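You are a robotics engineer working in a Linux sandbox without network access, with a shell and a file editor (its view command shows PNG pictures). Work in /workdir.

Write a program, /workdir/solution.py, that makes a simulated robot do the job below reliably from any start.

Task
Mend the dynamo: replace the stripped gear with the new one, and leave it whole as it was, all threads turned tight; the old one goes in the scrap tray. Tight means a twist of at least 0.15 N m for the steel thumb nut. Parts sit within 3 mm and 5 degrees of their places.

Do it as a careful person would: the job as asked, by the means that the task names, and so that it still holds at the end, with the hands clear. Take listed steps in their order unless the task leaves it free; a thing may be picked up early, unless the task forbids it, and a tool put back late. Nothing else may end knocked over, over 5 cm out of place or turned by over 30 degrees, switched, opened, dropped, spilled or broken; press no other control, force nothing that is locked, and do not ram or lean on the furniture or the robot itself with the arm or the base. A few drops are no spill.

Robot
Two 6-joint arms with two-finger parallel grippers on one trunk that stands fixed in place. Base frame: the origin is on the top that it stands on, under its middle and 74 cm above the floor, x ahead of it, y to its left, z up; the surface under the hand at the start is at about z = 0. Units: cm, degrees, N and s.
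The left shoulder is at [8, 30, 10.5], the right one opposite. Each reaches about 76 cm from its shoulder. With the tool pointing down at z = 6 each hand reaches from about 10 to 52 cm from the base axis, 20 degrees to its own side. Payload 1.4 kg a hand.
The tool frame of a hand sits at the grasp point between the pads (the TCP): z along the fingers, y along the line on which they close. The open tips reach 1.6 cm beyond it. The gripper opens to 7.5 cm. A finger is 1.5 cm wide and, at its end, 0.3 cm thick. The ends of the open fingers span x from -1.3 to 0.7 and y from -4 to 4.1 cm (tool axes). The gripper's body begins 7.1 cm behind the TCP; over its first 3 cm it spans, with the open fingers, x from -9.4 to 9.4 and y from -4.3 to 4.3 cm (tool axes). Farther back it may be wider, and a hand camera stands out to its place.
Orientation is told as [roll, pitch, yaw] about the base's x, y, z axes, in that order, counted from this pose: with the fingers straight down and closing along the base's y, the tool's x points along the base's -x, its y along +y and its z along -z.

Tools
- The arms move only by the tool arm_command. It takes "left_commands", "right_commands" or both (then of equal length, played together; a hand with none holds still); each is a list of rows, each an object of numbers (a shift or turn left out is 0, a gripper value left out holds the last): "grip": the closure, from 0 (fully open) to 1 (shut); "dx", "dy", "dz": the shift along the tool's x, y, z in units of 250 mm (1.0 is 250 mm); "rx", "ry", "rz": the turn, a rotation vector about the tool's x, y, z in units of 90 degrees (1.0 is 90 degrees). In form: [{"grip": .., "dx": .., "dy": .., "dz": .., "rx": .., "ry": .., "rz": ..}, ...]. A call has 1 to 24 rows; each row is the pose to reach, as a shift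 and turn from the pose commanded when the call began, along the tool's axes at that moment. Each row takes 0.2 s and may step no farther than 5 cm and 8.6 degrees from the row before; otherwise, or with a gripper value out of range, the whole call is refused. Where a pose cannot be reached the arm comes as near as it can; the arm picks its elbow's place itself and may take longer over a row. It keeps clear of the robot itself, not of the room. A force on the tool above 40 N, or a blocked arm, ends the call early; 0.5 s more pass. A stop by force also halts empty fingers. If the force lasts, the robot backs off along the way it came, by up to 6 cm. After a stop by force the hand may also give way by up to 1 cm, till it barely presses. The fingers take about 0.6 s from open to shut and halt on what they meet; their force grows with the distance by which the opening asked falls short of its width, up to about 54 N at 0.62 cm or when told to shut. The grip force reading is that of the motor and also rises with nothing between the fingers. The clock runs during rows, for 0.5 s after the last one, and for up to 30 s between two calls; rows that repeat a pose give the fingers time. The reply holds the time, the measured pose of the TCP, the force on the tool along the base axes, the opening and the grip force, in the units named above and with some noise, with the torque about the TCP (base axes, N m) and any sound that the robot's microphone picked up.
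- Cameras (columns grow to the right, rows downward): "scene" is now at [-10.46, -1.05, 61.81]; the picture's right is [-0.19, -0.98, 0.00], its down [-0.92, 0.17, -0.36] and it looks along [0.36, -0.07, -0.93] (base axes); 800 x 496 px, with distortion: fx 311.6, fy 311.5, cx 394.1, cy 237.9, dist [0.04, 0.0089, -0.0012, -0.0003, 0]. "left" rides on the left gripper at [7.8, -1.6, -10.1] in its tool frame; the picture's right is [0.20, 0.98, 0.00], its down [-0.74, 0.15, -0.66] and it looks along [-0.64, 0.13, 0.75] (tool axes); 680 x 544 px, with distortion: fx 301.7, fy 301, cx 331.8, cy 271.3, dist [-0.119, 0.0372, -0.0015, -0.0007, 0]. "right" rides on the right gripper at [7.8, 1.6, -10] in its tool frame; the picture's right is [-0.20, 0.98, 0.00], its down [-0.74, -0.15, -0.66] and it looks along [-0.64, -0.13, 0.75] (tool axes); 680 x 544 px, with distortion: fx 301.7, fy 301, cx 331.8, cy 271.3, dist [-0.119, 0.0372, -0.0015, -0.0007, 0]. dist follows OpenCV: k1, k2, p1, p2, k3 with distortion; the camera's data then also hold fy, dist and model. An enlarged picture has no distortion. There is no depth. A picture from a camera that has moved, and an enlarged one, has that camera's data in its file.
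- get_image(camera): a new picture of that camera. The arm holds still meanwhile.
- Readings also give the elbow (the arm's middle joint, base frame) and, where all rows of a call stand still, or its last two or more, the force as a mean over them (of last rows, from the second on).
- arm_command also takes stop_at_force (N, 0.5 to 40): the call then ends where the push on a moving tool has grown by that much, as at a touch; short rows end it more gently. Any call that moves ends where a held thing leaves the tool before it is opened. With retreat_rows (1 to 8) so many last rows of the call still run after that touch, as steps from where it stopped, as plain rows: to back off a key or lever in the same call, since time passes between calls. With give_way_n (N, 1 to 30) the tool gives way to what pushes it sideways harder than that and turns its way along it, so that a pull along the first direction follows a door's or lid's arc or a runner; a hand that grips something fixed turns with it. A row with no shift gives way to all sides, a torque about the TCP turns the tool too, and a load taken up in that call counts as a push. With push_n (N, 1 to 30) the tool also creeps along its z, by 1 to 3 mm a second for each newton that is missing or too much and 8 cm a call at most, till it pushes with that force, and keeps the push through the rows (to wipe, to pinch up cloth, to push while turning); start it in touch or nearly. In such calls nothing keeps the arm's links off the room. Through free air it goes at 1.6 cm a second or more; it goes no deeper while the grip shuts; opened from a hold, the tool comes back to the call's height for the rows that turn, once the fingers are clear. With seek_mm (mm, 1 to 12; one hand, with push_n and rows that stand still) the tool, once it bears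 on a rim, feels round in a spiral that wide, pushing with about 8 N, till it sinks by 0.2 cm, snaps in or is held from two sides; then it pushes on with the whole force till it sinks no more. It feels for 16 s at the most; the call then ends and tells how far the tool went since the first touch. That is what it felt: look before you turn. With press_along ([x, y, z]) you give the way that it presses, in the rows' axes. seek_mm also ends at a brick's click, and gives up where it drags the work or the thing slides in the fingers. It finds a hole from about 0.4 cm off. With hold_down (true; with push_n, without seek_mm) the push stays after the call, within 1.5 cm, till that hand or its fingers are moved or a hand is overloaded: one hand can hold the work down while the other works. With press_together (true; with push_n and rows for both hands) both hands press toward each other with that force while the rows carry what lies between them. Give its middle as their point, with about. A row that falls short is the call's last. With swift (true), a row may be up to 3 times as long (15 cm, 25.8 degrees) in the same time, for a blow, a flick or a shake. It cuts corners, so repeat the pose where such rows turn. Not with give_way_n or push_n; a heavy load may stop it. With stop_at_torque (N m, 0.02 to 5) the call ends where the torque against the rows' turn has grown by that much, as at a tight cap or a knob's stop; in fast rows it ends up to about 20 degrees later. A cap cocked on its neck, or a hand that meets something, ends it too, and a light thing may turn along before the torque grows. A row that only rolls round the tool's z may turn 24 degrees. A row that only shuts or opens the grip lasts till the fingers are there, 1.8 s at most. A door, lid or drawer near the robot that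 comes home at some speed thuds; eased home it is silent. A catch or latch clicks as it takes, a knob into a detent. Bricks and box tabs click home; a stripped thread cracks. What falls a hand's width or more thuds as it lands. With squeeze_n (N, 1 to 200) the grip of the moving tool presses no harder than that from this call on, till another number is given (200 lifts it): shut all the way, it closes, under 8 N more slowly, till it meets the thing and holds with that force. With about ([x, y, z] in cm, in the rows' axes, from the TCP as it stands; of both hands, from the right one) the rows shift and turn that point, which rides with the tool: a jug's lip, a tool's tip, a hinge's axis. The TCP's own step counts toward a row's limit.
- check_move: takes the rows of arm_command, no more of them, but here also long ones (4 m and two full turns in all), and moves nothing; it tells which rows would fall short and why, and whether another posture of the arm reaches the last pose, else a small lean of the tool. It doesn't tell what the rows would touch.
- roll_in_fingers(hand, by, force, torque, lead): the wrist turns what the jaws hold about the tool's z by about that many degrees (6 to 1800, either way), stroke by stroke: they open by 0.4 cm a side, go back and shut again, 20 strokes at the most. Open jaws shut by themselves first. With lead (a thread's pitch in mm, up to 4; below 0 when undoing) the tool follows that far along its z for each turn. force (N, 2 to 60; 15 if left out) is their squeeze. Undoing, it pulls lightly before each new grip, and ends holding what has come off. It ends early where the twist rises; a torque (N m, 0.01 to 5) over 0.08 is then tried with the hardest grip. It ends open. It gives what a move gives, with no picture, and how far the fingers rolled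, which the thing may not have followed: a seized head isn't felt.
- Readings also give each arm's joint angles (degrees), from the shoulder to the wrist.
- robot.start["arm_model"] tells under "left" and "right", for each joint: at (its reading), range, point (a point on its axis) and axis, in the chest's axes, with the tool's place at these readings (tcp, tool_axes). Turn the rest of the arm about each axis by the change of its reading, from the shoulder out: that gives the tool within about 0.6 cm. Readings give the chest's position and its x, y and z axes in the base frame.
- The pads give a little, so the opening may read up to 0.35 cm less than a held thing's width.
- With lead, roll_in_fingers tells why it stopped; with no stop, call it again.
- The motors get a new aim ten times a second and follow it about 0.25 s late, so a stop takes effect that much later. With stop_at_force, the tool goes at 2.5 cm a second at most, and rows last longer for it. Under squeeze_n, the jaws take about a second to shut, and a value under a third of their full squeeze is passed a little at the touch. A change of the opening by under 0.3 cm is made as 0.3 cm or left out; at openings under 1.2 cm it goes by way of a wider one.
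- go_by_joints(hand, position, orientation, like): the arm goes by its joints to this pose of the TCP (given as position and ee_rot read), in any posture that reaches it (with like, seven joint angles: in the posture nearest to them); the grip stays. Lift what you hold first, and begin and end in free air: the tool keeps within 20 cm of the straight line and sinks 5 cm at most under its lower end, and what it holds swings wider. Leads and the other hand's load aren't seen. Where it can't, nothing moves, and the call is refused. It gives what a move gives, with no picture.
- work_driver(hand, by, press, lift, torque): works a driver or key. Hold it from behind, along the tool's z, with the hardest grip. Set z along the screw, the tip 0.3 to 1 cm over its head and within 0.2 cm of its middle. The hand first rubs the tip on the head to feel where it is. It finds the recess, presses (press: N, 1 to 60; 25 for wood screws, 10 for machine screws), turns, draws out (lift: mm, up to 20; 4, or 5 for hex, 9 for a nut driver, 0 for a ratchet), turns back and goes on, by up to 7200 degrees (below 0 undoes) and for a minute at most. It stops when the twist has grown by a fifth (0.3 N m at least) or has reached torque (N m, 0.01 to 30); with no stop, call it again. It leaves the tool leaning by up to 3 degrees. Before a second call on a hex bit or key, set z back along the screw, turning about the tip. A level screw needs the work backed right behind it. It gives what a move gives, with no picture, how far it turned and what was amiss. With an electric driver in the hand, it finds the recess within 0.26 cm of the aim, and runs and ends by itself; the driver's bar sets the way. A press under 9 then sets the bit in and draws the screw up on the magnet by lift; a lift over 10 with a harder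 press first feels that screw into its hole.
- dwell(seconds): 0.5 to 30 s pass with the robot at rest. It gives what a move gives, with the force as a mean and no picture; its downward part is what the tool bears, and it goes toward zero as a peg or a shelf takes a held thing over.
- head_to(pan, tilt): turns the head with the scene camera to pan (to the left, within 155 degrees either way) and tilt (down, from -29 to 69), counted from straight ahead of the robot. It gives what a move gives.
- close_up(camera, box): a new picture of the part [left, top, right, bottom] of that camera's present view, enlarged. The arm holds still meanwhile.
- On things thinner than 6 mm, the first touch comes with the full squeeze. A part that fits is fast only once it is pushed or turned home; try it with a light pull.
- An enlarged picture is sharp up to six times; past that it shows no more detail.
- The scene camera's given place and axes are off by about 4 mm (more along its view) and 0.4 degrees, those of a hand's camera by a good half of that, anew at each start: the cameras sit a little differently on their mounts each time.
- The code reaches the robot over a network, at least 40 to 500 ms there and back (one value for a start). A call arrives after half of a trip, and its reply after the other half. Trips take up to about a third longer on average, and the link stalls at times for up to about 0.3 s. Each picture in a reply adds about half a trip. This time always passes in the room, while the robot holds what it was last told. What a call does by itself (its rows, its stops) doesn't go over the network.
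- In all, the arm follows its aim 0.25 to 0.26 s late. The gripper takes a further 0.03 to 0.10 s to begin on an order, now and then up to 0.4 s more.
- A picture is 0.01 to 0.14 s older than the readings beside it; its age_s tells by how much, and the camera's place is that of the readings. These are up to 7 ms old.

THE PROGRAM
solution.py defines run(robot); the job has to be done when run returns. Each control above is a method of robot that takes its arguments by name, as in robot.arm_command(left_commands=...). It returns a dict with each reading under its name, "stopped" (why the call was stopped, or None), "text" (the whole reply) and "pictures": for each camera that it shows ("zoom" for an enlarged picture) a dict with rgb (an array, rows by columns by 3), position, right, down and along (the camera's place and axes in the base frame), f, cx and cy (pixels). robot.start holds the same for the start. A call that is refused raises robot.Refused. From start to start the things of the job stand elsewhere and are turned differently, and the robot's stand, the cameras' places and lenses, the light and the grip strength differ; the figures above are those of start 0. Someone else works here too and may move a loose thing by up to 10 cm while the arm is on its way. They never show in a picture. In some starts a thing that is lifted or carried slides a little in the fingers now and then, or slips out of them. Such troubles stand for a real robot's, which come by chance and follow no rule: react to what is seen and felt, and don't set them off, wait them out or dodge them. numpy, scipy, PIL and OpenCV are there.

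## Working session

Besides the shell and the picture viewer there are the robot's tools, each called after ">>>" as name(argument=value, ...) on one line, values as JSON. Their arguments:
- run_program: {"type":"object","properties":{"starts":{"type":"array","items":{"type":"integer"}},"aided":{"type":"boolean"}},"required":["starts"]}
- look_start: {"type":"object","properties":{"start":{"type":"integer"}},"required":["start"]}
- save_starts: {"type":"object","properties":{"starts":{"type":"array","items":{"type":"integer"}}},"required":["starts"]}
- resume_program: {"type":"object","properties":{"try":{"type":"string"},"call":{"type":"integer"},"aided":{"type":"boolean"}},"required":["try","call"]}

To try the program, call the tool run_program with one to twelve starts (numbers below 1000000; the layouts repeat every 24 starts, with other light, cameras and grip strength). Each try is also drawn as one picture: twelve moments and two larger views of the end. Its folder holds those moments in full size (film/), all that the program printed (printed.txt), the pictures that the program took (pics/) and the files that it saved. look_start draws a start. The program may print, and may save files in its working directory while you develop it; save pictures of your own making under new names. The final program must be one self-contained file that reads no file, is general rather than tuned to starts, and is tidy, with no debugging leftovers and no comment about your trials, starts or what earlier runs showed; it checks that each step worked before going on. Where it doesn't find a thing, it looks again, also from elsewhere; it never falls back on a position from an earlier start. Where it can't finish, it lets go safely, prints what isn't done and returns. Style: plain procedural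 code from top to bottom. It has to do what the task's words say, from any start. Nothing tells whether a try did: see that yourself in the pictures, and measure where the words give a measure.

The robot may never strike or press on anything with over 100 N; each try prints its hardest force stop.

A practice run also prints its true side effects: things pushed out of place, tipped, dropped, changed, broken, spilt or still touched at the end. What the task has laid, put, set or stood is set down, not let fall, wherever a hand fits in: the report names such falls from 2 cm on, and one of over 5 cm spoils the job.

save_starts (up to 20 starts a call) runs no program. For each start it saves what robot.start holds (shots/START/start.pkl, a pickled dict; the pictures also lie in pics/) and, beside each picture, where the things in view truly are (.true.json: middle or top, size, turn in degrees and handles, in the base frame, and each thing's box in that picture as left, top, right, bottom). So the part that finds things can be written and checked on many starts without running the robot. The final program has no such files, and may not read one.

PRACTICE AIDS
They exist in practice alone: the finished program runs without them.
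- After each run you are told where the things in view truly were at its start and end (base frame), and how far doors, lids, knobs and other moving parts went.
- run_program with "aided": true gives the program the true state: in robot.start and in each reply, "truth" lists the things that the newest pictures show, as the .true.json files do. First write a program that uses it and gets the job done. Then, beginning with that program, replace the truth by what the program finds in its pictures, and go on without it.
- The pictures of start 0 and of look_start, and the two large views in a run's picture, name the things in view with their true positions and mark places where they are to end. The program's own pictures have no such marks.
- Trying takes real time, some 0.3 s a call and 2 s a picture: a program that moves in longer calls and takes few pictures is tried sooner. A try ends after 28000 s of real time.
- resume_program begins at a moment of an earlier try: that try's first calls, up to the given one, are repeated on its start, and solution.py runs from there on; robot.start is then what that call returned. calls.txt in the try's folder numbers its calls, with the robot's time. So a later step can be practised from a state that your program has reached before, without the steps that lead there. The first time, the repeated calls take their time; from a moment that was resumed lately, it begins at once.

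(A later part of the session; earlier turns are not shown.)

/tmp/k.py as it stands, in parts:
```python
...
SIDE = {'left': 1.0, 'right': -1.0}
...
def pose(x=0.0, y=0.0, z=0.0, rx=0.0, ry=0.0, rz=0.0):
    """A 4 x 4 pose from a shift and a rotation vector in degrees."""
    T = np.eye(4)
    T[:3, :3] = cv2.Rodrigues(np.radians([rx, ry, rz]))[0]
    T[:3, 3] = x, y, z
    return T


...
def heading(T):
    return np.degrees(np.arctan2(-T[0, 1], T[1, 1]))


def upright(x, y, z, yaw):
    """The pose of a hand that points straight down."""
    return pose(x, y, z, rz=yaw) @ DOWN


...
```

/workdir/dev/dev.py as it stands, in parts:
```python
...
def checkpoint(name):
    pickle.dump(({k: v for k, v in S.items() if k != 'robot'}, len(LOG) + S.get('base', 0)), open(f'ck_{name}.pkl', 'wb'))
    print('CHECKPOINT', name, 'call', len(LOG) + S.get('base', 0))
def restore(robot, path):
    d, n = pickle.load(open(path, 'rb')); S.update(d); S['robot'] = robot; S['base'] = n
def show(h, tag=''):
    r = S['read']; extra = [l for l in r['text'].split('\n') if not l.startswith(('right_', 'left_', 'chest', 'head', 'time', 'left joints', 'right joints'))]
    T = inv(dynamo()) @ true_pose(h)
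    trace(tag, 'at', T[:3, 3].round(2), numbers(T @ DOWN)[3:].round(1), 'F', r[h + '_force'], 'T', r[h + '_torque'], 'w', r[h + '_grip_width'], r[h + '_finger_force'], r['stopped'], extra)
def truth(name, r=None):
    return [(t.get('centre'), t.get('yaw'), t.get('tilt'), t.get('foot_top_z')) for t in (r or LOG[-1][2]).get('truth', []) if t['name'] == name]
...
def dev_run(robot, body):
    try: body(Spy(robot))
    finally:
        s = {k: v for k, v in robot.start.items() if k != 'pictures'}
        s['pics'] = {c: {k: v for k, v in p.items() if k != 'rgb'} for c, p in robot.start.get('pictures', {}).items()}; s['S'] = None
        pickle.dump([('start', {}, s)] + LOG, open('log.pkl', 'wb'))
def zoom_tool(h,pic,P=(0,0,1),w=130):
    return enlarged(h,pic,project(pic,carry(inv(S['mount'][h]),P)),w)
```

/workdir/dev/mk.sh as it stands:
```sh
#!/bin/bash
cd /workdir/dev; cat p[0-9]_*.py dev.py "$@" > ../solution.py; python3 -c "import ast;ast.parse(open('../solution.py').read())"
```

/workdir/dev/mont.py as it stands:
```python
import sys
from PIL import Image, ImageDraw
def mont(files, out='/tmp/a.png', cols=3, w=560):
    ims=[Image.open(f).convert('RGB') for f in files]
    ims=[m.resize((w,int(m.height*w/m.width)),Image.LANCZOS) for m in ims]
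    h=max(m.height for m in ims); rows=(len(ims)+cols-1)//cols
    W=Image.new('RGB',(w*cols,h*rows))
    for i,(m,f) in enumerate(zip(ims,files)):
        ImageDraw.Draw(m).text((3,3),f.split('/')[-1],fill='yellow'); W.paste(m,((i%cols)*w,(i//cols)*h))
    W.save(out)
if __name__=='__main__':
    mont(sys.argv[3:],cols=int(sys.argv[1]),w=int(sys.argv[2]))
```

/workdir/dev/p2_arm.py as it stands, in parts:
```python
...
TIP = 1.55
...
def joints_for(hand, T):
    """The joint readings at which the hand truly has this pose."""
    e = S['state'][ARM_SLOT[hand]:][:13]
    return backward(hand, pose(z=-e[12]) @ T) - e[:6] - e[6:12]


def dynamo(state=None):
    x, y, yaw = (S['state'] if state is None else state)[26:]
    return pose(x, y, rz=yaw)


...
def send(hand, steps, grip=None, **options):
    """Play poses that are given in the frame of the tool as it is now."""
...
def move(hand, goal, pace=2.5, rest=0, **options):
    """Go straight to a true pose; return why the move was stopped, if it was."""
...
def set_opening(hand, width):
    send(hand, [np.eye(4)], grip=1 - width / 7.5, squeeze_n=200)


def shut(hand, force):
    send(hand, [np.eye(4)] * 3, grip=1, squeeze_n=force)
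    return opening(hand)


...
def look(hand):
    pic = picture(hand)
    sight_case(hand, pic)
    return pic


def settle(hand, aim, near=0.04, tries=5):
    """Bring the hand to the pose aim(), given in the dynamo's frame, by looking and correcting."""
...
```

>>> resume_program(try="runs/008_start0", call=72, aided=true)

```text
start 0: the program ran to its end; ended at 395 s after 15 calls; force stops 0; side effects: none; picture: runs/009_start0/film.png
truly, at the start (base frame, cm): dynamo case middle [19.1, 4.2, 3.6], turned -77.0 degrees; large gear middle [18.4, 7.7, 5.7], turned -77.0 degrees; new gear middle [21.0, 31.0, 1.3], turned 90.0 degrees; cover bar middle [19.1, 4.2, 6.2], turned -77.0 degrees; steel thumb nut middle [16.9, 14.0, 7.2], turned -77.0 degrees; steel thumb nut middle [21.3, -5.5, 7.2], turned -77.0 degrees; hand knob middle [18.4, 7.7, 7.8], turned -77.0 degrees; stripped gear middle [19.6, 2.8, 4.9], turned -68.0 degrees; scrap tray inside top [21.4, -21.1, 0.4], turned -90.0 degrees; spares tray middle [21.0, 31.0, 0.6], turned -90.0 degrees; scrap tray middle [21.4, -21.1, 1.2], turned -90.0 degrees; dynamo leaflet middle [39.5, 0.1, 13.3], turned -91.0 degrees; tape measure middle [65.0, -43.0, 3.3], turned -70.0 degrees; offcut bin middle [62.0, -58.0, 6.3], turned -90.0 degrees; orange t-shirt middle [28.9, 64.7, 3.1], its own corners (two of the hem, then the upper outer ends) [[32.1, 65.8, 0.9], [29.5, 66.5, 0.1], [23.1, 73.3, 0.1], [31.6, 54.7, 0.2]], the middle of its top edge [24.5, 63.0, 0.2], 21% lying open; magnifying glass middle [63.0, 66.0, 0.9], turned -65.0 degrees
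truly, at the end (base frame, cm): dynamo case middle [19.1, 4.3, 3.6], turned -77.0 degrees; large gear middle [18.3, 7.7, 5.7], turned -77.0 degrees; new gear middle [21.0, 31.0, 1.3], turned 90.0 degrees; cover bar middle [19.1, 4.3, 6.2], turned -77.0 degrees; steel thumb nut middle [16.9, 14.0, 7.6], turned 163.0 degrees; steel thumb nut middle [21.3, -5.5, 7.2], turned -77.0 degrees; hand knob middle [20.6, 45.9, 1.1], turned 19.0 degrees; stripped gear middle [19.6, 2.8, 4.9], turned -68.0 degrees; scrap tray inside top [21.4, -21.1, 0.4], turned -90.0 degrees; spares tray middle [21.0, 31.0, 0.6], turned -90.0 degrees; scrap tray middle [21.4, -21.1, 1.2], turned -90.0 degrees; dynamo leaflet middle [39.5, 0.1, 13.3], turned -91.0 degrees; tape measure middle [65.0, -43.0, 3.3], turned -70.0 degrees; offcut bin middle [62.0, -58.0, 6.3], turned -90.0 degrees
[1 84s] shut at [-10.02  -0.07   8.43] [-0.1 -0.1 20.3] F [-2.1, 1.3, -0.7] T [0.04, -0.14, -0.03] w 2.43 26.0 None []
[2 84s]  at [-10.02  -0.1    8.43] [-0.1 -0.1 20.3] F [-2.1, 1.3, -0.7] T [0.04, -0.14, -0.03] w 2.43 26.0 None []
[4 159s] roll at [-9.83 -0.17  9.29] [ 1.6 -0.2 17.9] F [-0.8, 0.6, -1.2] T [0.02, 0.01, -0.02] w 7.5 0.1 None ['fingers rolled: -540.0', 'strokes: 5']
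[5 159s]  at [-9.85 -0.12  9.29] [ 1.7 -0.2 18. ] F [-0.8, 0.6, -1.2] T [0.02, 0.01, -0.02] w 7.5 0.1 None ['fingers rolled: -540.0', 'strokes: 5']
[([16.9, 14.0, 7.3], 100.0, 0, [6.6, 8.0]), ([21.3, -5.5, 7.2], -77.0, 0, [6.4, 7.9])] [([19.1, 4.2, 3.6], -77.0, 0, [0.0, 7.1])]
[7 247s] roll at [-9.95 -0.22  9.63] [ 1.8 -0.4 16.6] F [0.4, 0.5, -0.1] T [0.02, 0.01, -0.02] w 7.5 0.1 None ['fingers rolled: -540.0', 'strokes: 5']
[8 247s]  at [-9.92 -0.16  9.62] [ 1.9 -0.4 16.5] F [0.4, 0.5, -0.1] T [0.02, 0.01, -0.02] w 7.5 0.1 None ['fingers rolled: -540.0', 'strokes: 5']
[([16.8, 14.0, 7.5], -81.0, 0, [6.7, 8.2]), ([21.3, -5.5, 7.2], -77.0, 0, [6.4, 7.9])] [([19.1, 4.3, 3.6], -77.0, 0, [0.0, 7.1])]
[10 326s] roll at [-10.14  -0.15   9.58] [  0.2  -1.  152.8] F [-0.7, -1.6, -0.4] T [0.0, -0.03, -0.03] w 7.46 0.2 None ['fingers rolled: -112.0', 'strokes: 4']
[11 326s]  at [-10.15  -0.06   9.65] [  0.   -1.1 152.5] F [-0.7, -1.6, -0.4] T [0.0, -0.03, -0.03] w 7.46 0.2 None ['fingers rolled: -112.0', 'strokes: 4']
[([16.9, 14.0, 7.5], 26.0, 0, [6.8, 8.2]), ([21.3, -5.5, 7.2], -77.0, 0, [6.4, 7.9])] [([19.1, 4.3, 3.6], -77.0, 0, [0.0, 7.1])]
[13 394s] roll at [-9.97 -0.24  9.74] [  1.2  -0.4 131.9] F [0.8, -0.4, -1.1] T [0.02, -0.03, 0.01] w 3.82 0.0 None ['fingers rolled: -520.0', 'strokes: 4']
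[14 394s]  at [-9.99 -0.18  9.73] [  1.1  -0.4 131.9] F [0.8, -0.4, -1.1] T [0.02, -0.03, 0.01] w 3.82 0.0 None ['fingers rolled: -520.0', 'strokes: 4']
[([16.9, 14.0, 7.6], 163.0, 0, [6.9, 8.4]), ([21.3, -5.5, 7.2], -77.0, 0, [6.4, 7.9])] [([19.1, 4.3, 3.6], -77.0, 0, [0.0, 7.1])]
CHECKPOINT undone call 87
```

```bash
cd /workdir/dev; rm -f /tmp/a.png; python3 mont.py 3 520 $(ls ../runs/008_start0/pics/*_zoom.png | tail -5) $(ls ../runs/009_start0/pics/*_zoom.png | tail -1); sed -i 's/^def trace(\*a): .*/T0=_time.time()\ndef trace(*a): print(f"[{len(LOG)+S.get('"'"'base'"'"',0)} {S['"'"'read'"'"']['"'"'time'"'"']:.0f}s w{_time.time()-T0:.0f}]", *a)/' dev.py; grep -n "def trace" dev.py
cat > e7.py <<'EOF'
def body(robot):
    restore(robot,'/workdir/runs/008_start0/ck_nut.pkl')
    h='left'
    z=6.85+TIP
    base=-SIDE[h]*joints_for(h,dynamo()@upright(-10,0,z,20))[0]-heading(dynamo())
    print(base)
    for i in range(14):
        a0,a1=base-88,base+88
        move(h,dynamo()@upright(-10,0,z,a0),rest=1); settle(h,upright(-10,0,z,a0),tries=2,near=0.07)
        shut(h,25); show(h,'shut')
        z+=0.1*176/360
        move(h,dynamo()@upright(-10,0,z,a1)); show(h,'turned')
        if i>=8:
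            pic=look(h); show(h); print(truth('steel thumb nut')[0],truth('dynamo case'))
            send(h,[pose(z=-0.25)]*3); pic=look(h); show(h,'pull'); t=truth('steel thumb nut')[0]; print(t,truth('dynamo case'))
            if t[3][0]>7.2 and truth('dynamo case')[0][3][1]<7.15: break
            send(h,[pose(z=0.25)]*3)
        set_opening(h,3.4)
    checkpoint('undone')
    zoom_tool(h,pic,w=113)
    move(h,dynamo()@upright(-10,0,11,a1)); move(h,dynamo()@upright(-10,0,11,20)); pic=look(h); zoom_tool(h,pic,(0,0,2),w=130); print(truth('steel thumb nut')[0])
def run(robot): dev_run(robot,body)
EOF
./mk.sh e7.py
```

```text
7:def trace(*a): print(f"[{len(LOG)+S.get('base',0)} {S['read']['time']:.0f}s w{_time.time()-T0:.0f}]", *a)
```

View /tmp/a.png

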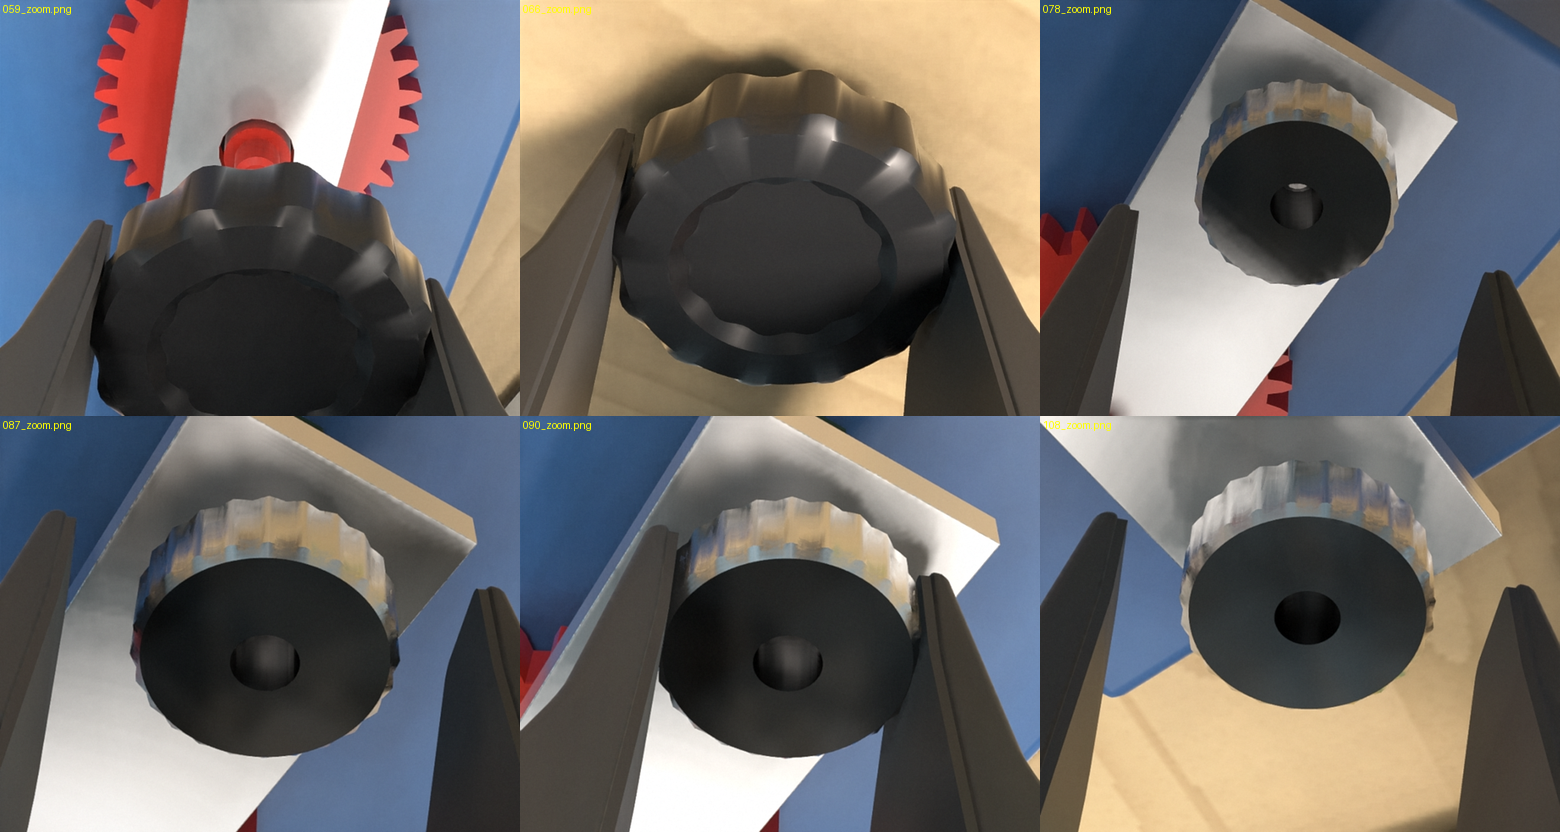

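>>> resume_program(try="runs/008_start0", call=72, aided=true)

```text
start 0: the program ran to its end; ended at 337 s after 112 calls; force stops 0; side effects: dynamo nut0 is still touched; picture: runs/010_start0/film.png
truly, at the start (base frame, cm): dynamo case middle [19.1, 4.2, 3.6], turned -77.0 degrees; large gear middle [18.4, 7.7, 5.7], turned -77.0 degrees; new gear middle [21.0, 31.0, 1.3], turned 90.0 degrees; cover bar middle [19.1, 4.2, 6.2], turned -77.0 degrees; steel thumb nut middle [16.9, 14.0, 7.2], turned -77.0 degrees; steel thumb nut middle [21.3, -5.5, 7.2], turned -77.0 degrees; hand knob middle [18.4, 7.7, 7.8], turned -77.0 degrees; stripped gear middle [19.6, 2.8, 4.9], turned -68.0 degrees; scrap tray inside top [21.4, -21.1, 0.4], turned -90.0 degrees; spares tray middle [21.0, 31.0, 0.6], turned -90.0 degrees; scrap tray middle [21.4, -21.1, 1.2], turned -90.0 degrees; dynamo leaflet middle [39.5, 0.1, 13.3], turned -91.0 degrees; tape measure middle [65.0, -43.0, 3.3], turned -70.0 degrees; offcut bin middle [62.0, -58.0, 6.3], turned -90.0 degrees; orange t-shirt middle [28.9, 64.7, 3.1], its own corners (two of the hem, then the upper outer ends) [[32.1, 65.8, 0.9], [29.5, 66.5, 0.1], [23.1, 73.3, 0.1], [31.6, 54.7, 0.2]], the middle of its top edge [24.5, 63.0, 0.2], 21% lying open; magnifying glass middle [63.0, 66.0, 0.9], turned -65.0 degrees
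truly, at the end (base frame, cm): dynamo case middle [19.2, 4.3, 3.6], turned -78.0 degrees; large gear middle [18.5, 7.7, 5.7], turned -78.0 degrees; new gear middle [21.0, 31.0, 1.3], turned 90.0 degrees; cover bar middle [19.2, 4.3, 6.2], turned -78.0 degrees; steel thumb nut middle [17.4, 14.1, 9.7], turned -47.0 degrees; steel thumb nut middle [21.3, -5.5, 7.2], turned -78.0 degrees; hand knob middle [20.6, 45.9, 1.1], turned 19.0 degrees; stripped gear middle [19.6, 2.8, 4.9], turned -69.0 degrees; scrap tray inside top [21.4, -21.1, 0.4], turned -90.0 degrees; spares tray middle [21.0, 31.0, 0.6], turned -90.0 degrees; scrap tray middle [21.4, -21.1, 1.2], turned -90.0 degrees; dynamo leaflet middle [39.5, 0.1, 13.3], turned -91.0 degrees; tape measure middle [65.0, -43.0, 3.3], turned -70.0 degrees; offcut bin middle [62.0, -58.0, 6.3], turned -90.0 degrees
83s w298]  at [-9.88 -0.21  9.17] [ -0.7  -0.1 108. ] F [0.0, 0.9, 1.7] T [0.03, -0.07, -0.08] w 2.43 21.1 None []
([17.0, 14.0, 7.7], 50.0, 0, [7.0, 8.4]) [([19.2, 4.3, 3.6], -77.0, 0, [0.0, 7.1])]
[157 285s w302] case left 62 surprise 3.6 [ 0.04  0.01  0.03 -0.16 -0.15  0.14]
[157 285s w302] pull at [-9.83 -0.25  9.21] [ -0.6   0.  108.6] F [-1.0, 1.1, -6.5] T [-0.09, 0.09, -0.05] w 2.43 21.5 None []
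([17.0, 14.0, 7.8], 50.0, 0, [7.0, 8.5]) [([19.2, 4.3, 3.6], -77.0, 0, [0.0, 7.1])]
[162 296s w313] case left 49 surprise 1.4 [-0.03  0.08 -0.01 -0.16 -0.09  0.17]
[162 296s w313]   settle [-0.11 -0.02 -0.07  0.05 -0.24  0.23]
[164 298s w316] case left 49 surprise 1.5 [ 0.01  0.03  0.01 -0.02 -0.09  0.08]
[164 298s w316]   settle [-0.01 -0.04 -0.02  0.17 -0.26  0.15]
[165 301s w320] shut at [-9.99  0.01  8.91] [ -0.1   0.  -67.2] F [-0.6, 0.0, -0.7] T [-0.02, 0.0, 0.05] w 2.43 21.4 None []
[166 307s w330] turned at [-9.95 -0.01  9.04] [ -0.1  -0.3 108. ] F [1.9, -2.3, 0.6] T [-0.04, 0.0, -0.04] w 2.43 21.8 None []
[167 307s w332]  at [-9.91 -0.17  9.17] [ -0.3  -0.2 107.7] F [1.9, -2.3, 0.6] T [-0.04, 0.0, -0.04] w 2.43 21.8 None []
([17.0, 14.1, 7.8], -135.0, 0, [7.0, 8.5]) [([19.2, 4.3, 3.6], -78.0, 0, [0.0, 7.1])]
[169 309s w336] pull at [-9.88 -0.21  9.22] [ -0.3  -0.2 107.7] F [-2.4, 0.2, -7.6] T [-0.04, 0.05, -0.07] w 2.43 20.9 None []
([17.0, 14.1, 7.8], -135.0, 0, [7.1, 8.5]) [([19.2, 4.3, 3.6], -78.0, 0, [0.0, 7.1])]
[174 319s w350] case left 49 surprise 1.8 [-0.03  0.11  0.02 -0.18 -0.22  0.24]
[174 319s w350]   settle [-0.04  0.04 -0.12 -0.24 -0.46  0.38]
[175 322s w354] shut at [-10.05   0.1    8.86] [  0.1   0.3 -67.1] F [-0.4, -1.6, 0.3] T [0.14, -0.04, 0.02] w 2.43 21.1 None []
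[176 328s w365] turned at [-9.92 -0.06  9.11] [ -0.6   0.2 108.4] F [1.8, -2.2, -0.2] T [-0.03, -0.02, -0.01] w 2.43 21.3 None []
[177 328s w367]  at [-9.86 -0.23  9.21] [ -0.8   0.2 108.2] F [1.8, -2.2, -0.2] T [-0.03, -0.02, -0.01] w 2.43 21.3 None []
([17.1, 14.1, 7.9], 41.0, 1, [7.1, 8.6]) [([19.2, 4.3, 3.6], -78.0, 0, [0.0, 7.1])]
[179 330s w372] case left 59 surprise 1.0 [-0.   -0.01  0.02  0.02 -0.04  0.02]
[179 330s w372] pull at [-9.98 -0.27  9.41] [ -0.7   0.3 108.3] F [-1.0, -0.9, -1.1] T [-0.03, 0.0, -0.02] w 2.43 20.7 None []
([17.0, 14.2, 8.1], 41.0, 1, [7.3, 8.8]) [([19.2, 4.3, 3.6], -78.0, 0, [0.0, 7.1])]
CHECKPOINT undone call 179
[183 336s w382] case left 116 surprise 4.5 [-0.09  0.08 -0.28 -0.28 -0.41  0.17]
([17.4, 14.1, 9.7], -47.0, 0, [8.9, 10.4])
```

```bash
cd /workdir; ls; ls dev runs; cat dev/mk.sh; cat dev/p1_geom.py
```

```text
dev
pics
runs
shots
solution.py
start0
dev:
dev.py
e1.py
e2.py
e3.py
e4.py
e5.py
e6.py
e7.py
kin.py
lib0.py
mk.sh
mont.py
off.py
p1_geom.py
p2_arm.py
t1.py
t2.py
t3.py
t4.py
t5.py
tmp.py
vis0.py

runs:
002_start0
003_start0
004_start0
005_start2
006_start0
006_start12
006_start8
007_start0
008_start0
009_start0
010_start0
#!/bin/bash
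cd /workdir/dev; cat p[0-9]_*.py dev.py "$@" > ../solution.py; python3 -c "import ast;ast.parse(open('../solution.py').read())"
import cv2
import numpy as np
from scipy.ndimage import map_coordinates
from scipy.spatial.transform import Rotation

inv = np.linalg.inv
SIDE = {'left': 1.0, 'right': -1.0}
DOWN = np.diag([-1.0, 1.0, -1.0, 1.0])
JOINT_LIMITS = np.array([[-148, 148], [-88, 118], [2, 175], [-88, 88], [2, 178], [-118, 118]], float)


# ---------------------------------------------------------------- geometry

def pose(x=0.0, y=0.0, z=0.0, rx=0.0, ry=0.0, rz=0.0):
    """A 4 x 4 pose from a shift and a rotation vector in degrees."""
    T = np.eye(4)
    T[:3, :3] = cv2.Rodrigues(np.radians([rx, ry, rz]))[0]
    T[:3, 3] = x, y, z
    return T


def numbers(T):
    """The inverse of pose()."""
    return np.r_[T[:3, 3], Rotation.from_matrix(T[:3, :3]).as_rotvec(degrees=True)]


def carry(T, points):
    return np.asarray(points, float) @ T[:3, :3].T + T[:3, 3]


def unit(v):
    return v / np.maximum(np.linalg.norm(v, axis=-1, keepdims=True), 1e-9)


def wrap(angle, period=360.0):
    return (angle + period / 2) % period - period / 2


def heading(T):
    return np.degrees(np.arctan2(-T[0, 1], T[1, 1]))


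def upright(x, y, z, yaw):
    """The pose of a hand that points straight down."""
    return pose(x, y, z, rz=yaw) @ DOWN


def jacobian(function, x, step=1e-3):
    at = function(x)
    return at, np.stack([(function(x + d) - at) / step for d in np.eye(len(x)) * step], 1)


def forward(hand, q):
    s = SIDE[hand]
    return (pose(6, 30 * s, 10.5, rz=-s * q[0]) @ pose(2, ry=q[1]) @ pose(z=26.4, ry=q[2] - 90)
            @ pose(24.5, 0, 6, ry=q[3] - 90) @ pose(z=-7.4, rx=s * (q[4] - 90)) @ pose(rz=s * q[5])
            @ pose(-4.44, 0, -16.6) @ DOWN)


def backward(hand, T):
    """The joint angles that give a pose with the hand pointing roughly down."""
    s = SIDE[hand]
    U = T @ DOWN
    wrist = carry(U, [4.44, 0, 16.6]) - [6, 30 * s, 10.5]
    swing = np.degrees(np.arctan2(wrist[1], wrist[0]))
    pitch, lean, roll = Rotation.from_matrix((pose(rz=-swing) @ U)[:3, :3]).as_euler('YXZ', degrees=True)
    r = np.hypot(wrist[0], wrist[1]) - 2 + 7.4 * np.sin(np.radians(pitch))
    z = wrist[2] + 7.4 * np.cos(np.radians(pitch))
    upper, fore, span = 26.4, np.hypot(24.5, 6), np.hypot(r, z)
    at_shoulder = np.degrees(np.arccos(np.clip((upper ** 2 + span ** 2 - fore ** 2) / (2 * upper * span), -1, 1)))
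    at_elbow = np.degrees(np.arccos(np.clip((upper ** 2 + fore ** 2 - span ** 2) / (2 * upper * fore), -1, 1)))
    shoulder = np.degrees(np.arctan2(r, z)) - at_shoulder
    elbow = 180 - at_elbow + np.degrees(np.arctan2(6, 24.5))
    return np.array([-s * swing, shoulder, elbow, pitch + 180 - shoulder - elbow, 90 + s * lean, s * roll])


def joint_margin(q):
    return min((q - JOINT_LIMITS[:, 0]).min(), (JOINT_LIMITS[:, 1] - q).min())


# ---------------------------------------------------------------- pictures

def camera_pose(pic):
    u, _, vt = np.linalg.svd(np.array([pic['right'], pic['down'], pic['along']], float).T)
    T = pose(*pic['position'])
    T[:3, :3] = u @ vt
    return T


def project(pic, points):
    depth = np.maximum(points[..., 2], 0.5)
    x, y = points[..., 0] / depth, points[..., 1] / depth
    if pic.get('dist') is not None:
        k1, k2, p1, p2, k3 = pic['dist']
        r2 = np.minimum(x * x + y * y, 3.0)
        k = 1 + r2 * (k1 + r2 * (k2 + r2 * k3))
        x, y = (x * k + 2 * p1 * x * y + p2 * (r2 + 2 * x * x),
                y * k + p1 * (r2 + 2 * y * y) + 2 * p2 * x * y)
    return np.stack([pic['f'] * x + pic['cx'], pic.get('fy', pic['f']) * y + pic['cy']], -1)


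def rays(pic, pixels):
    pixels = np.asarray(pixels, float)
    focal = np.array([pic['f'], pic.get('fy', pic['f'])])
    ray = np.concatenate([(pixels - [pic['cx'], pic['cy']]) / focal, np.ones(pixels.shape[:-1] + (1,))], -1)
    for _ in range(12):
        ray[..., :2] += (pixels - project(pic, ray)) / focal
    return ray


def on_plane(pic, camera, pixels, z):
    """Where the rays of these pixels meet the level z."""
    ray = rays(pic, pixels) @ camera[:3, :3].T
    return camera[:3, 3] + ray * (z - camera[2, 3]) / ray[..., 2:]


def sample(image, pixels):
    if image.ndim == 3:
        return np.stack([sample(image[..., c], pixels) for c in range(image.shape[2])], -1)
    return map_coordinates(image, [pixels[..., 1], pixels[..., 0]], order=1, mode='nearest')


def within(pic, pixels, margin=6):
    rows, columns = pic['rgb'].shape[:2]
    return ((pixels > margin) & (pixels < [columns - margin, rows - margin])).all(-1)


def prepared(pic):
    """The picture with its colour as floats and with maps of its brightness and blueness."""
    colour = np.asarray(pic['rgb'], np.float32)
    soft = cv2.GaussianBlur(colour, (0, 0), 0.7)
    blue = (soft[..., 2] - soft[..., 0]) / (soft[..., 2] + soft[..., 0] + 20)
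    return dict(pic, colour=colour, soft=soft, blue=blue, dark=-np.log(soft.mean(2) + 10))


def edge_normals(pic, T, points, outward, along):
    """The pixels of outline points and the outward normals there."""
    at = project(pic, carry(T, points))
    tangent = unit(project(pic, carry(T, points + 0.02 * along)) - at)
    normal = np.stack([tangent[:, 1], -tangent[:, 0]], -1)
    sign = np.sign(np.sum(normal * (project(pic, carry(T, points + 0.02 * outward)) - at), -1))
    return at, normal * sign[:, None]


def find_steps(feature, at, normal, reach, inside=-np.inf, outside=np.inf):
    """Along each normal, the place and the size of the largest fall of a feature map."""
    k = 6
    t = np.arange(-reach - k / 2, reach + k / 2 + 0.01, 0.5)
    sums = np.cumsum(np.pad(sample(feature, at[:, None] + normal[:, None] * t[:, None]), ((0, 0), (1, 0))), 1)
    i = np.arange(k, len(t) - k)
    before, after = (sums[:, i] - sums[:, i - k]) / k, (sums[:, i + k + 1] - sums[:, i + 1]) / k
    fall = (before - after) * (before > np.reshape(inside, (-1, 1))) * (after < np.reshape(outside, (-1, 1)))
    best = (fall * (1 - 0.3 * np.abs(t[i]) / reach)).argmax(1)
    return t[i][best], fall[np.arange(len(at)), best]


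def sharpen_steps(pic, at, normal, offset):
    """The same places to a fraction of a pixel, from the colours on both sides."""
    t = np.linspace(-3, 3, 25)
    profile = sample(pic['colour'], at[:, None] + normal[:, None] * (offset[:, None] + t)[..., None])
    inner, outer = profile[:, :4].mean(1), profile[:, -4:].mean(1)
    change = inner - outer
    share = np.einsum('ijk,ik->ij', profile - outer[:, None], change) / (np.sum(change ** 2, 1)[:, None] + 1e-6)
    return offset + (np.clip(share, 0, 1).mean(1) - 0.5) * 6.25


def robust_fit(misfit, x, scale, prior, steps=5):
    """Least squares that disregards outliers; prior is the inverse covariance of x about zero."""
    for _ in range(steps):
        error, J = jacobian(misfit, x)
        weight = 1 / (1 + (error / scale) ** 2) ** 2 / scale ** 2
        information = J.T @ (J * weight[:, None]) + prior
        x = x - np.linalg.solve(information, J.T @ (weight * error) + prior @ x)
    return x, misfit(x), information


def box_outline(low, high, radius, eye, gap=0.35):
    """Points, outward normals and directions along the outline of a box with rounded edges."""
    low, high = np.array(low, float) + radius, np.array(high, float) - radius
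    found = []
    for a in range(3):
        b, c = (a + 1) % 3, (a + 2) % 3
        for sb, sc in ((-1, -1), (-1, 1), (1, -1), (1, 1)):
            corner = np.zeros(3)
            corner[b], corner[c] = (high if sb > 0 else low)[b], (high if sc > 0 else low)[c]
            sight = (eye - corner) * (np.arange(3) != a)
            sine = radius / np.linalg.norm(sight)
            for s in (-1, 1):
                normal = s * np.cross(unit(sight), np.eye(3)[a]) * np.sqrt(1 - sine ** 2) + unit(sight) * sine
                if normal[b] * sb > 0 and normal[c] * sc > 0:
                    for t in np.linspace(low[a] + 0.1, high[a] - 0.1, max(2, int((high[a] - low[a]) / gap))):
                        found.append([corner + radius * normal + t * np.eye(3)[a], normal, np.eye(3)[a]])
    return np.array(found).transpose(1, 0, 2)
```

```bash
cd /workdir; cat dev/p2_arm.py; cat dev/dev.py; cat dev/e7.py
```

```text
# ---------------------------------------------------------------- what is known of the robot and the room

# The ends of straight stretches of the left hand's open fingers' outline, in the tool frame.
FINGER_EDGES = np.array([
    [0.580, -4.483, -1.268, 0.578, -4.071, 1.006], [0.582, -5.705, -4.180, 0.594, -4.752, -1.917],
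    [-0.997, -3.682, 0.841, -2.777, -3.774, -0.808], [0.656, 4.077, 1.073, 0.664, 4.482, -1.248],
    [0.677, 4.728, -1.885, 0.684, 5.684, -4.192], [-2.644, 3.830, -0.893, -0.967, 3.761, 0.926],
    [-0.334, 3.755, 1.435, 0.452, 3.791, 1.523]]).reshape(-1, 2, 3)
TIP = 1.55
CASE_LOW, CASE_HIGH = (-12.25, -5.5, 0.0), (12.25, 5.5, 3.8)

# The state of the filter: for each arm six lasting joint errors, six passing ones (play) and a
# height error; then the dynamo's x, y and heading.
ARM_SLOT = {'left': 0, 'right': 13}
LASTING = np.array([0.7, 0.7, 1.0, 2.0, 2.0, 3.5])
PASSING = np.array([0.16, 0.07, 0.07, 0.12, 0.12, 0.15])
S = {}


class Trouble(Exception):
    """A step that did not work and could not be made good."""


def begin(robot):
    spread = np.r_[LASTING, PASSING, 0.4]
    S.update(robot=robot, read=robot.start, state=np.zeros(29), cover=np.diag(np.r_[spread, spread, 0.5, 0.5, 1.0] ** 2),
             given_mount={}, mount={}, held={'left': None, 'right': None})
    for hand in SIDE:
        S['given_mount'][hand] = inv(read_pose(hand)) @ camera_pose(robot.start['pictures'][hand])
        S['mount'][hand] = S['given_mount'][hand]


def read_pose(hand):
    T = pose(*S['read'][hand + '_position'])
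    T[:3, :3] = Rotation.from_euler('xyz', S['read'][hand + '_ee_rot'], degrees=True).as_matrix()
    return T @ DOWN


def opening(hand):
    return S['read'][hand + '_grip_width']


def true_pose(hand, read=None, state=None):
    """Where the hand truly is when it reads this pose."""
    e = (S['state'] if state is None else state)[ARM_SLOT[hand]:][:13]
    q = backward(hand, read_pose(hand) if read is None else read)
    return pose(z=e[12]) @ forward(hand, q + e[:6] + e[6:12])


def joints_for(hand, T):
    """The joint readings at which the hand truly has this pose."""
    e = S['state'][ARM_SLOT[hand]:][:13]
    return backward(hand, pose(z=-e[12]) @ T) - e[:6] - e[6:12]


def dynamo(state=None):
    x, y, yaw = (S['state'] if state is None else state)[26:]
    return pose(x, y, rz=yaw)


def loosen_dynamo(shift, turn):
    S['cover'][26:, 26:] += np.diag([shift, shift, turn]) ** 2


def note_motion(hand, before):
    """Let the filter forget the joints' play, by as much as the arm has moved."""
    moved = np.abs(backward(hand, read_pose(hand)) - backward(hand, before)).max()
    keep = np.exp(-0.1 - moved / 10)
    slot = np.arange(6) + ARM_SLOT[hand] + 6
    scale = np.ones(29)
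    scale[slot] = keep
    S['state'] *= scale
    S['cover'] *= np.outer(scale, scale)
    S['cover'][slot, slot] += PASSING ** 2 * (1 - keep ** 2)
    S['cover'][slot - 6, slot - 6] += 0.0002 * moved


# ---------------------------------------------------------------- moving

def act(hand, control, /, **arguments):
    before = read_pose(hand)
    S['read'] = getattr(S['robot'], control)(**arguments)
    note_motion(hand, before)
    return S['read']


def send(hand, steps, grip=None, **options):
    """Play poses that are given in the frame of the tool as it is now."""
    rows = []
    for step in steps:
        values = numbers(step) / [25, 25, 25, 90, 90, 90]
        rows.append(dict(zip(('dx', 'dy', 'dz', 'rx', 'ry', 'rz'), map(float, values))))
        if grip is not None:
            rows[-1]['grip'] = float(grip)
    return act(hand, 'arm_command', **{hand + '_commands': rows}, **options)


def move(hand, goal, pace=2.5, rest=0, **options):
    """Go straight to a true pose; return why the move was stopped, if it was."""
    while True:
        here, origin = true_pose(hand), inv(read_pose(hand))
        shift = goal[:3, 3] - here[:3, 3]
        turn = joints_for(hand, goal)[5] * SIDE[hand] - joints_for(hand, goal)[0] * SIDE[hand]
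        turn -= joints_for(hand, here)[5] * SIDE[hand] - joints_for(hand, here)[0] * SIDE[hand]
        lean = numbers(inv(here) @ pose(rz=-turn) @ goal)[3:]
        count = int(max(1, np.ceil(np.linalg.norm(shift) / pace), np.ceil((abs(turn) + np.linalg.norm(lean)) / 7.5)))
        steps = []
        for f in np.arange(1, min(count, 24 - rest) + 1) / count:
            T = pose(rz=turn * f) @ here @ pose(0, 0, 0, *lean * f)
            T[:3, 3] = here[:3, 3] + shift * f
            q = np.clip(joints_for(hand, T), JOINT_LIMITS[:, 0] + 0.5, JOINT_LIMITS[:, 1] - 0.5)
            steps.append(origin @ forward(hand, q))
        reply = send(hand, steps + steps[-1:] * rest, **options)
        if reply['stopped'] or len(steps) == count:
            return reply['stopped']


def set_opening(hand, width):
    send(hand, [np.eye(4)], grip=1 - width / 7.5, squeeze_n=200)


def shut(hand, force):
    send(hand, [np.eye(4)] * 3, grip=1, squeeze_n=force)
    return opening(hand)


# ---------------------------------------------------------------- looking

def picture(camera):
    return prepared(S['robot'].get_image(camera=camera)['pictures'][camera])


def enlarged(camera, pic, middle, width):
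    rows, columns = pic['rgb'].shape[:2]
    size = np.array([width, width * rows / columns])
    corner = np.clip(middle - size / 2, 0, [columns, rows] - size)
    box = [int(round(v)) for v in np.r_[corner, corner + size]]
    return prepared(S['robot'].close_up(camera=camera, box=box)['pictures']['zoom'])


def hand_camera(hand, pic, state=None):
    """The true pose of the camera that took this picture."""
    return true_pose(hand, camera_pose(pic) @ inv(S['given_mount'][hand]), state) @ S['mount'][hand]


def fit_mount(hand, pic):
    """Find where the camera sits on the hand from the outline of the open fingers."""
    edges = FINGER_EDGES * [1, SIDE[hand], 1]
    t = np.linspace(0, 1, 20)[:, None]
    points = (edges[:, :1] * (1 - t) + edges[:, 1:] * t).reshape(-1, 3)
    along = np.repeat(unit(edges[:, 1] - edges[:, 0]), 20, 0)

    def pixels(x, points):
        return project(pic, carry(inv(pose(*x) @ S['given_mount'][hand]), points))

    x = np.zeros(3)
    for reach in (20, 10, 5, 2, 2):
        at = pixels(x, points)
        normal = SIDE[hand] * unit(pixels(x, points + 0.02 * along) - at)[:, ::-1] * [1, -1]
        offset, fall = find_steps(pic['dark'], at, normal, reach, inside=-4.6)
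        seen = at + normal * (sharpen_steps(pic, at, normal, offset) if reach < 5 else offset)[:, None]
        x, error, _ = robust_fit(lambda x: np.sum((pixels(x, points) - seen) * normal, 1)[fall > 0.25],
                                 x, max(reach / 3, 0.5), np.eye(3) / 0.5 ** 2)
    S['mount'][hand] = pose(*x) @ S['given_mount'][hand]
    return np.sum(np.abs(error) < 0.7) > 100


def fit_case(pic, guess, prior, reaches):
    """Fit the case's outline, starting from a guess of its pose in the camera's frame."""
    x = np.zeros(6)
    for reach in reaches:
        T = pose(*x) @ guess
        points, outward, along = box_outline(CASE_LOW, CASE_HIGH, 0.25, inv(T)[:3, 3])
        at, normal = edge_normals(pic, T, points, outward, along)
        top = (points[:, 2] > 3) & (along[:, 2] == 0)
        offset, fall = find_steps(pic['blue'], at, normal, reach, np.where(top, 0.12, -0.15), np.where(top, 0.05, -0.12))
        seen = at + normal * (sharpen_steps(pic, at, normal, offset) if reach < 5 else offset)[:, None]
        use = within(pic, seen) & (fall > np.where(top, 0.2, 0.1)) & (carry(T, points)[:, 2] > 2)
        weight = np.where(top, 1, 0.2)
        x, error, information = robust_fit(
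            lambda x: (weight * np.sum((project(pic, carry(pose(*x) @ guess, points)) - seen) * normal, 1))[use],
            x, reach / 3 if reach > 3 else 0.4, prior)
    return x, information, int(np.sum((np.abs(error) < 0.6) & top[use]))


def sight_case(hand, pic):
    """Correct the filter by the case's outline in a hand's picture; tell whether that was found."""
    def case_in_camera(state):
        return inv(hand_camera(hand, pic, state)) @ dynamo(state)

    guess = case_in_camera(S['state'])
    J = jacobian(lambda state: numbers(case_in_camera(state) @ inv(guess)), S['state'])[1]
    spread = J @ S['cover'] @ J.T + np.eye(6) * 1e-6
    blur = 300 * np.radians(np.sqrt(np.trace(spread[3:, 3:]))) + 15 * np.sqrt(np.trace(spread[:3, :3]))
    x, information, count = fit_case(pic, guess, inv(spread), [r for r in (40, 25, 15, 8) if r < 5 * blur] + [4, 3, 3])
    surprise = np.sqrt(x @ inv(spread) @ x)
    if surprise > 3.5 or count < 60: trace('case', hand, count, 'surprise', round(surprise, 1), x.round(2))
    if count < 45:
        return False
    gain = S['cover'] @ J.T @ inv(spread)
    S['state'] = S['state'] + gain @ x
    S['cover'] = S['cover'] - gain @ (spread - inv(information)) @ gain.T
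    return True


def look(hand):
    pic = picture(hand)
    sight_case(hand, pic)
    return pic


def settle(hand, aim, near=0.04, tries=5):
    """Bring the hand to the pose aim(), given in the dynamo's frame, by looking and correcting."""
    for attempt in range(tries):
        pic = look(hand)
        goal = dynamo() @ aim
        error = numbers(inv(true_pose(hand)) @ goal)
        trace('  settle', error.round(2))
        if np.hypot(*error[:2]) < near and abs(error[2]) < 2 * near and np.linalg.norm(error[3:]) < 0.7 or attempt == tries - 1:
            return pic
        move(hand, goal, rest=1)


import pickle, copy, time as _time, os
np.set_printoptions(linewidth=200, suppress=True, precision=3)
LOG = []
T0=_time.time()
def trace(*a): print(f"[{len(LOG)+S.get('base',0)} {S['read']['time']:.0f}s w{_time.time()-T0:.0f}]", *a)
def checkpoint(name):
    pickle.dump(({k: v for k, v in S.items() if k != 'robot'}, len(LOG) + S.get('base', 0)), open(f'ck_{name}.pkl', 'wb'))
    print('CHECKPOINT', name, 'call', len(LOG) + S.get('base', 0))
def restore(robot, path):
    d, n = pickle.load(open(path, 'rb')); S.update(d); S['robot'] = robot; S['base'] = n
def show(h, tag=''):
    r = S['read']; extra = [l for l in r['text'].split('\n') if not l.startswith(('right_', 'left_', 'chest', 'head', 'time', 'left joints', 'right joints'))]
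    T = inv(dynamo()) @ true_pose(h)
    trace(tag, 'at', T[:3, 3].round(2), numbers(T @ DOWN)[3:].round(1), 'F', r[h + '_force'], 'T', r[h + '_torque'], 'w', r[h + '_grip_width'], r[h + '_finger_force'], r['stopped'], extra)
def truth(name, r=None):
    return [(t.get('centre'), t.get('yaw'), t.get('tilt'), t.get('foot_top_z')) for t in (r or LOG[-1][2]).get('truth', []) if t['name'] == name]
class Spy:
    def __init__(self, robot): self._r = robot; self.start = robot.start; self.Refused = robot.Refused
    def __getattr__(self, name):
        f = getattr(self._r, name)
        def call(**kw):
            r = f(**kw)
            e = {k: v for k, v in r.items() if k != 'pictures'}
            e['pics'] = {c: {k: v for k, v in p.items() if k != 'rgb'} for c, p in r.get('pictures', {}).items()}
            e['S'] = copy.deepcopy({k: v for k, v in S.items() if k not in ('robot',)}) if e['pics'] else None
            if e['S']: e['S']['read'] = {k: v for k, v in e['S']['read'].items() if k != 'pictures'}
            LOG.append((name, kw, e))
            return r
        return call
def dev_run(robot, body):
    try: body(Spy(robot))
    finally:
        s = {k: v for k, v in robot.start.items() if k != 'pictures'}
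        s['pics'] = {c: {k: v for k, v in p.items() if k != 'rgb'} for c, p in robot.start.get('pictures', {}).items()}; s['S'] = None
        pickle.dump([('start', {}, s)] + LOG, open('log.pkl', 'wb'))
def zoom_tool(h,pic,P=(0,0,1),w=130):
    return enlarged(h,pic,project(pic,carry(inv(S['mount'][h]),P)),w)
def body(robot):
    restore(robot,'/workdir/runs/008_start0/ck_nut.pkl')
    h='left'
    z=6.85+TIP
    base=-SIDE[h]*joints_for(h,dynamo()@upright(-10,0,z,20))[0]-heading(dynamo())
    print(base)
    for i in range(14):
        a0,a1=base-88,base+88
        move(h,dynamo()@upright(-10,0,z,a0),rest=1); settle(h,upright(-10,0,z,a0),tries=2,near=0.07)
        shut(h,25); show(h,'shut')
        z+=0.1*176/360
        move(h,dynamo()@upright(-10,0,z,a1)); show(h,'turned')
        if i>=8:
            pic=look(h); show(h); print(truth('steel thumb nut')[0],truth('dynamo case'))
            send(h,[pose(z=-0.25)]*3); pic=look(h); show(h,'pull'); t=truth('steel thumb nut')[0]; print(t,truth('dynamo case'))
            if t[3][0]>7.2 and truth('dynamo case')[0][3][1]<7.15: break
            send(h,[pose(z=0.25)]*3)
        set_opening(h,3.4)
    checkpoint('undone')
    zoom_tool(h,pic,w=113)
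    move(h,dynamo()@upright(-10,0,11,a1)); move(h,dynamo()@upright(-10,0,11,20)); pic=look(h); zoom_tool(h,pic,(0,0,2),w=130); print(truth('steel thumb nut')[0])
def run(robot): dev_run(robot,body)
```

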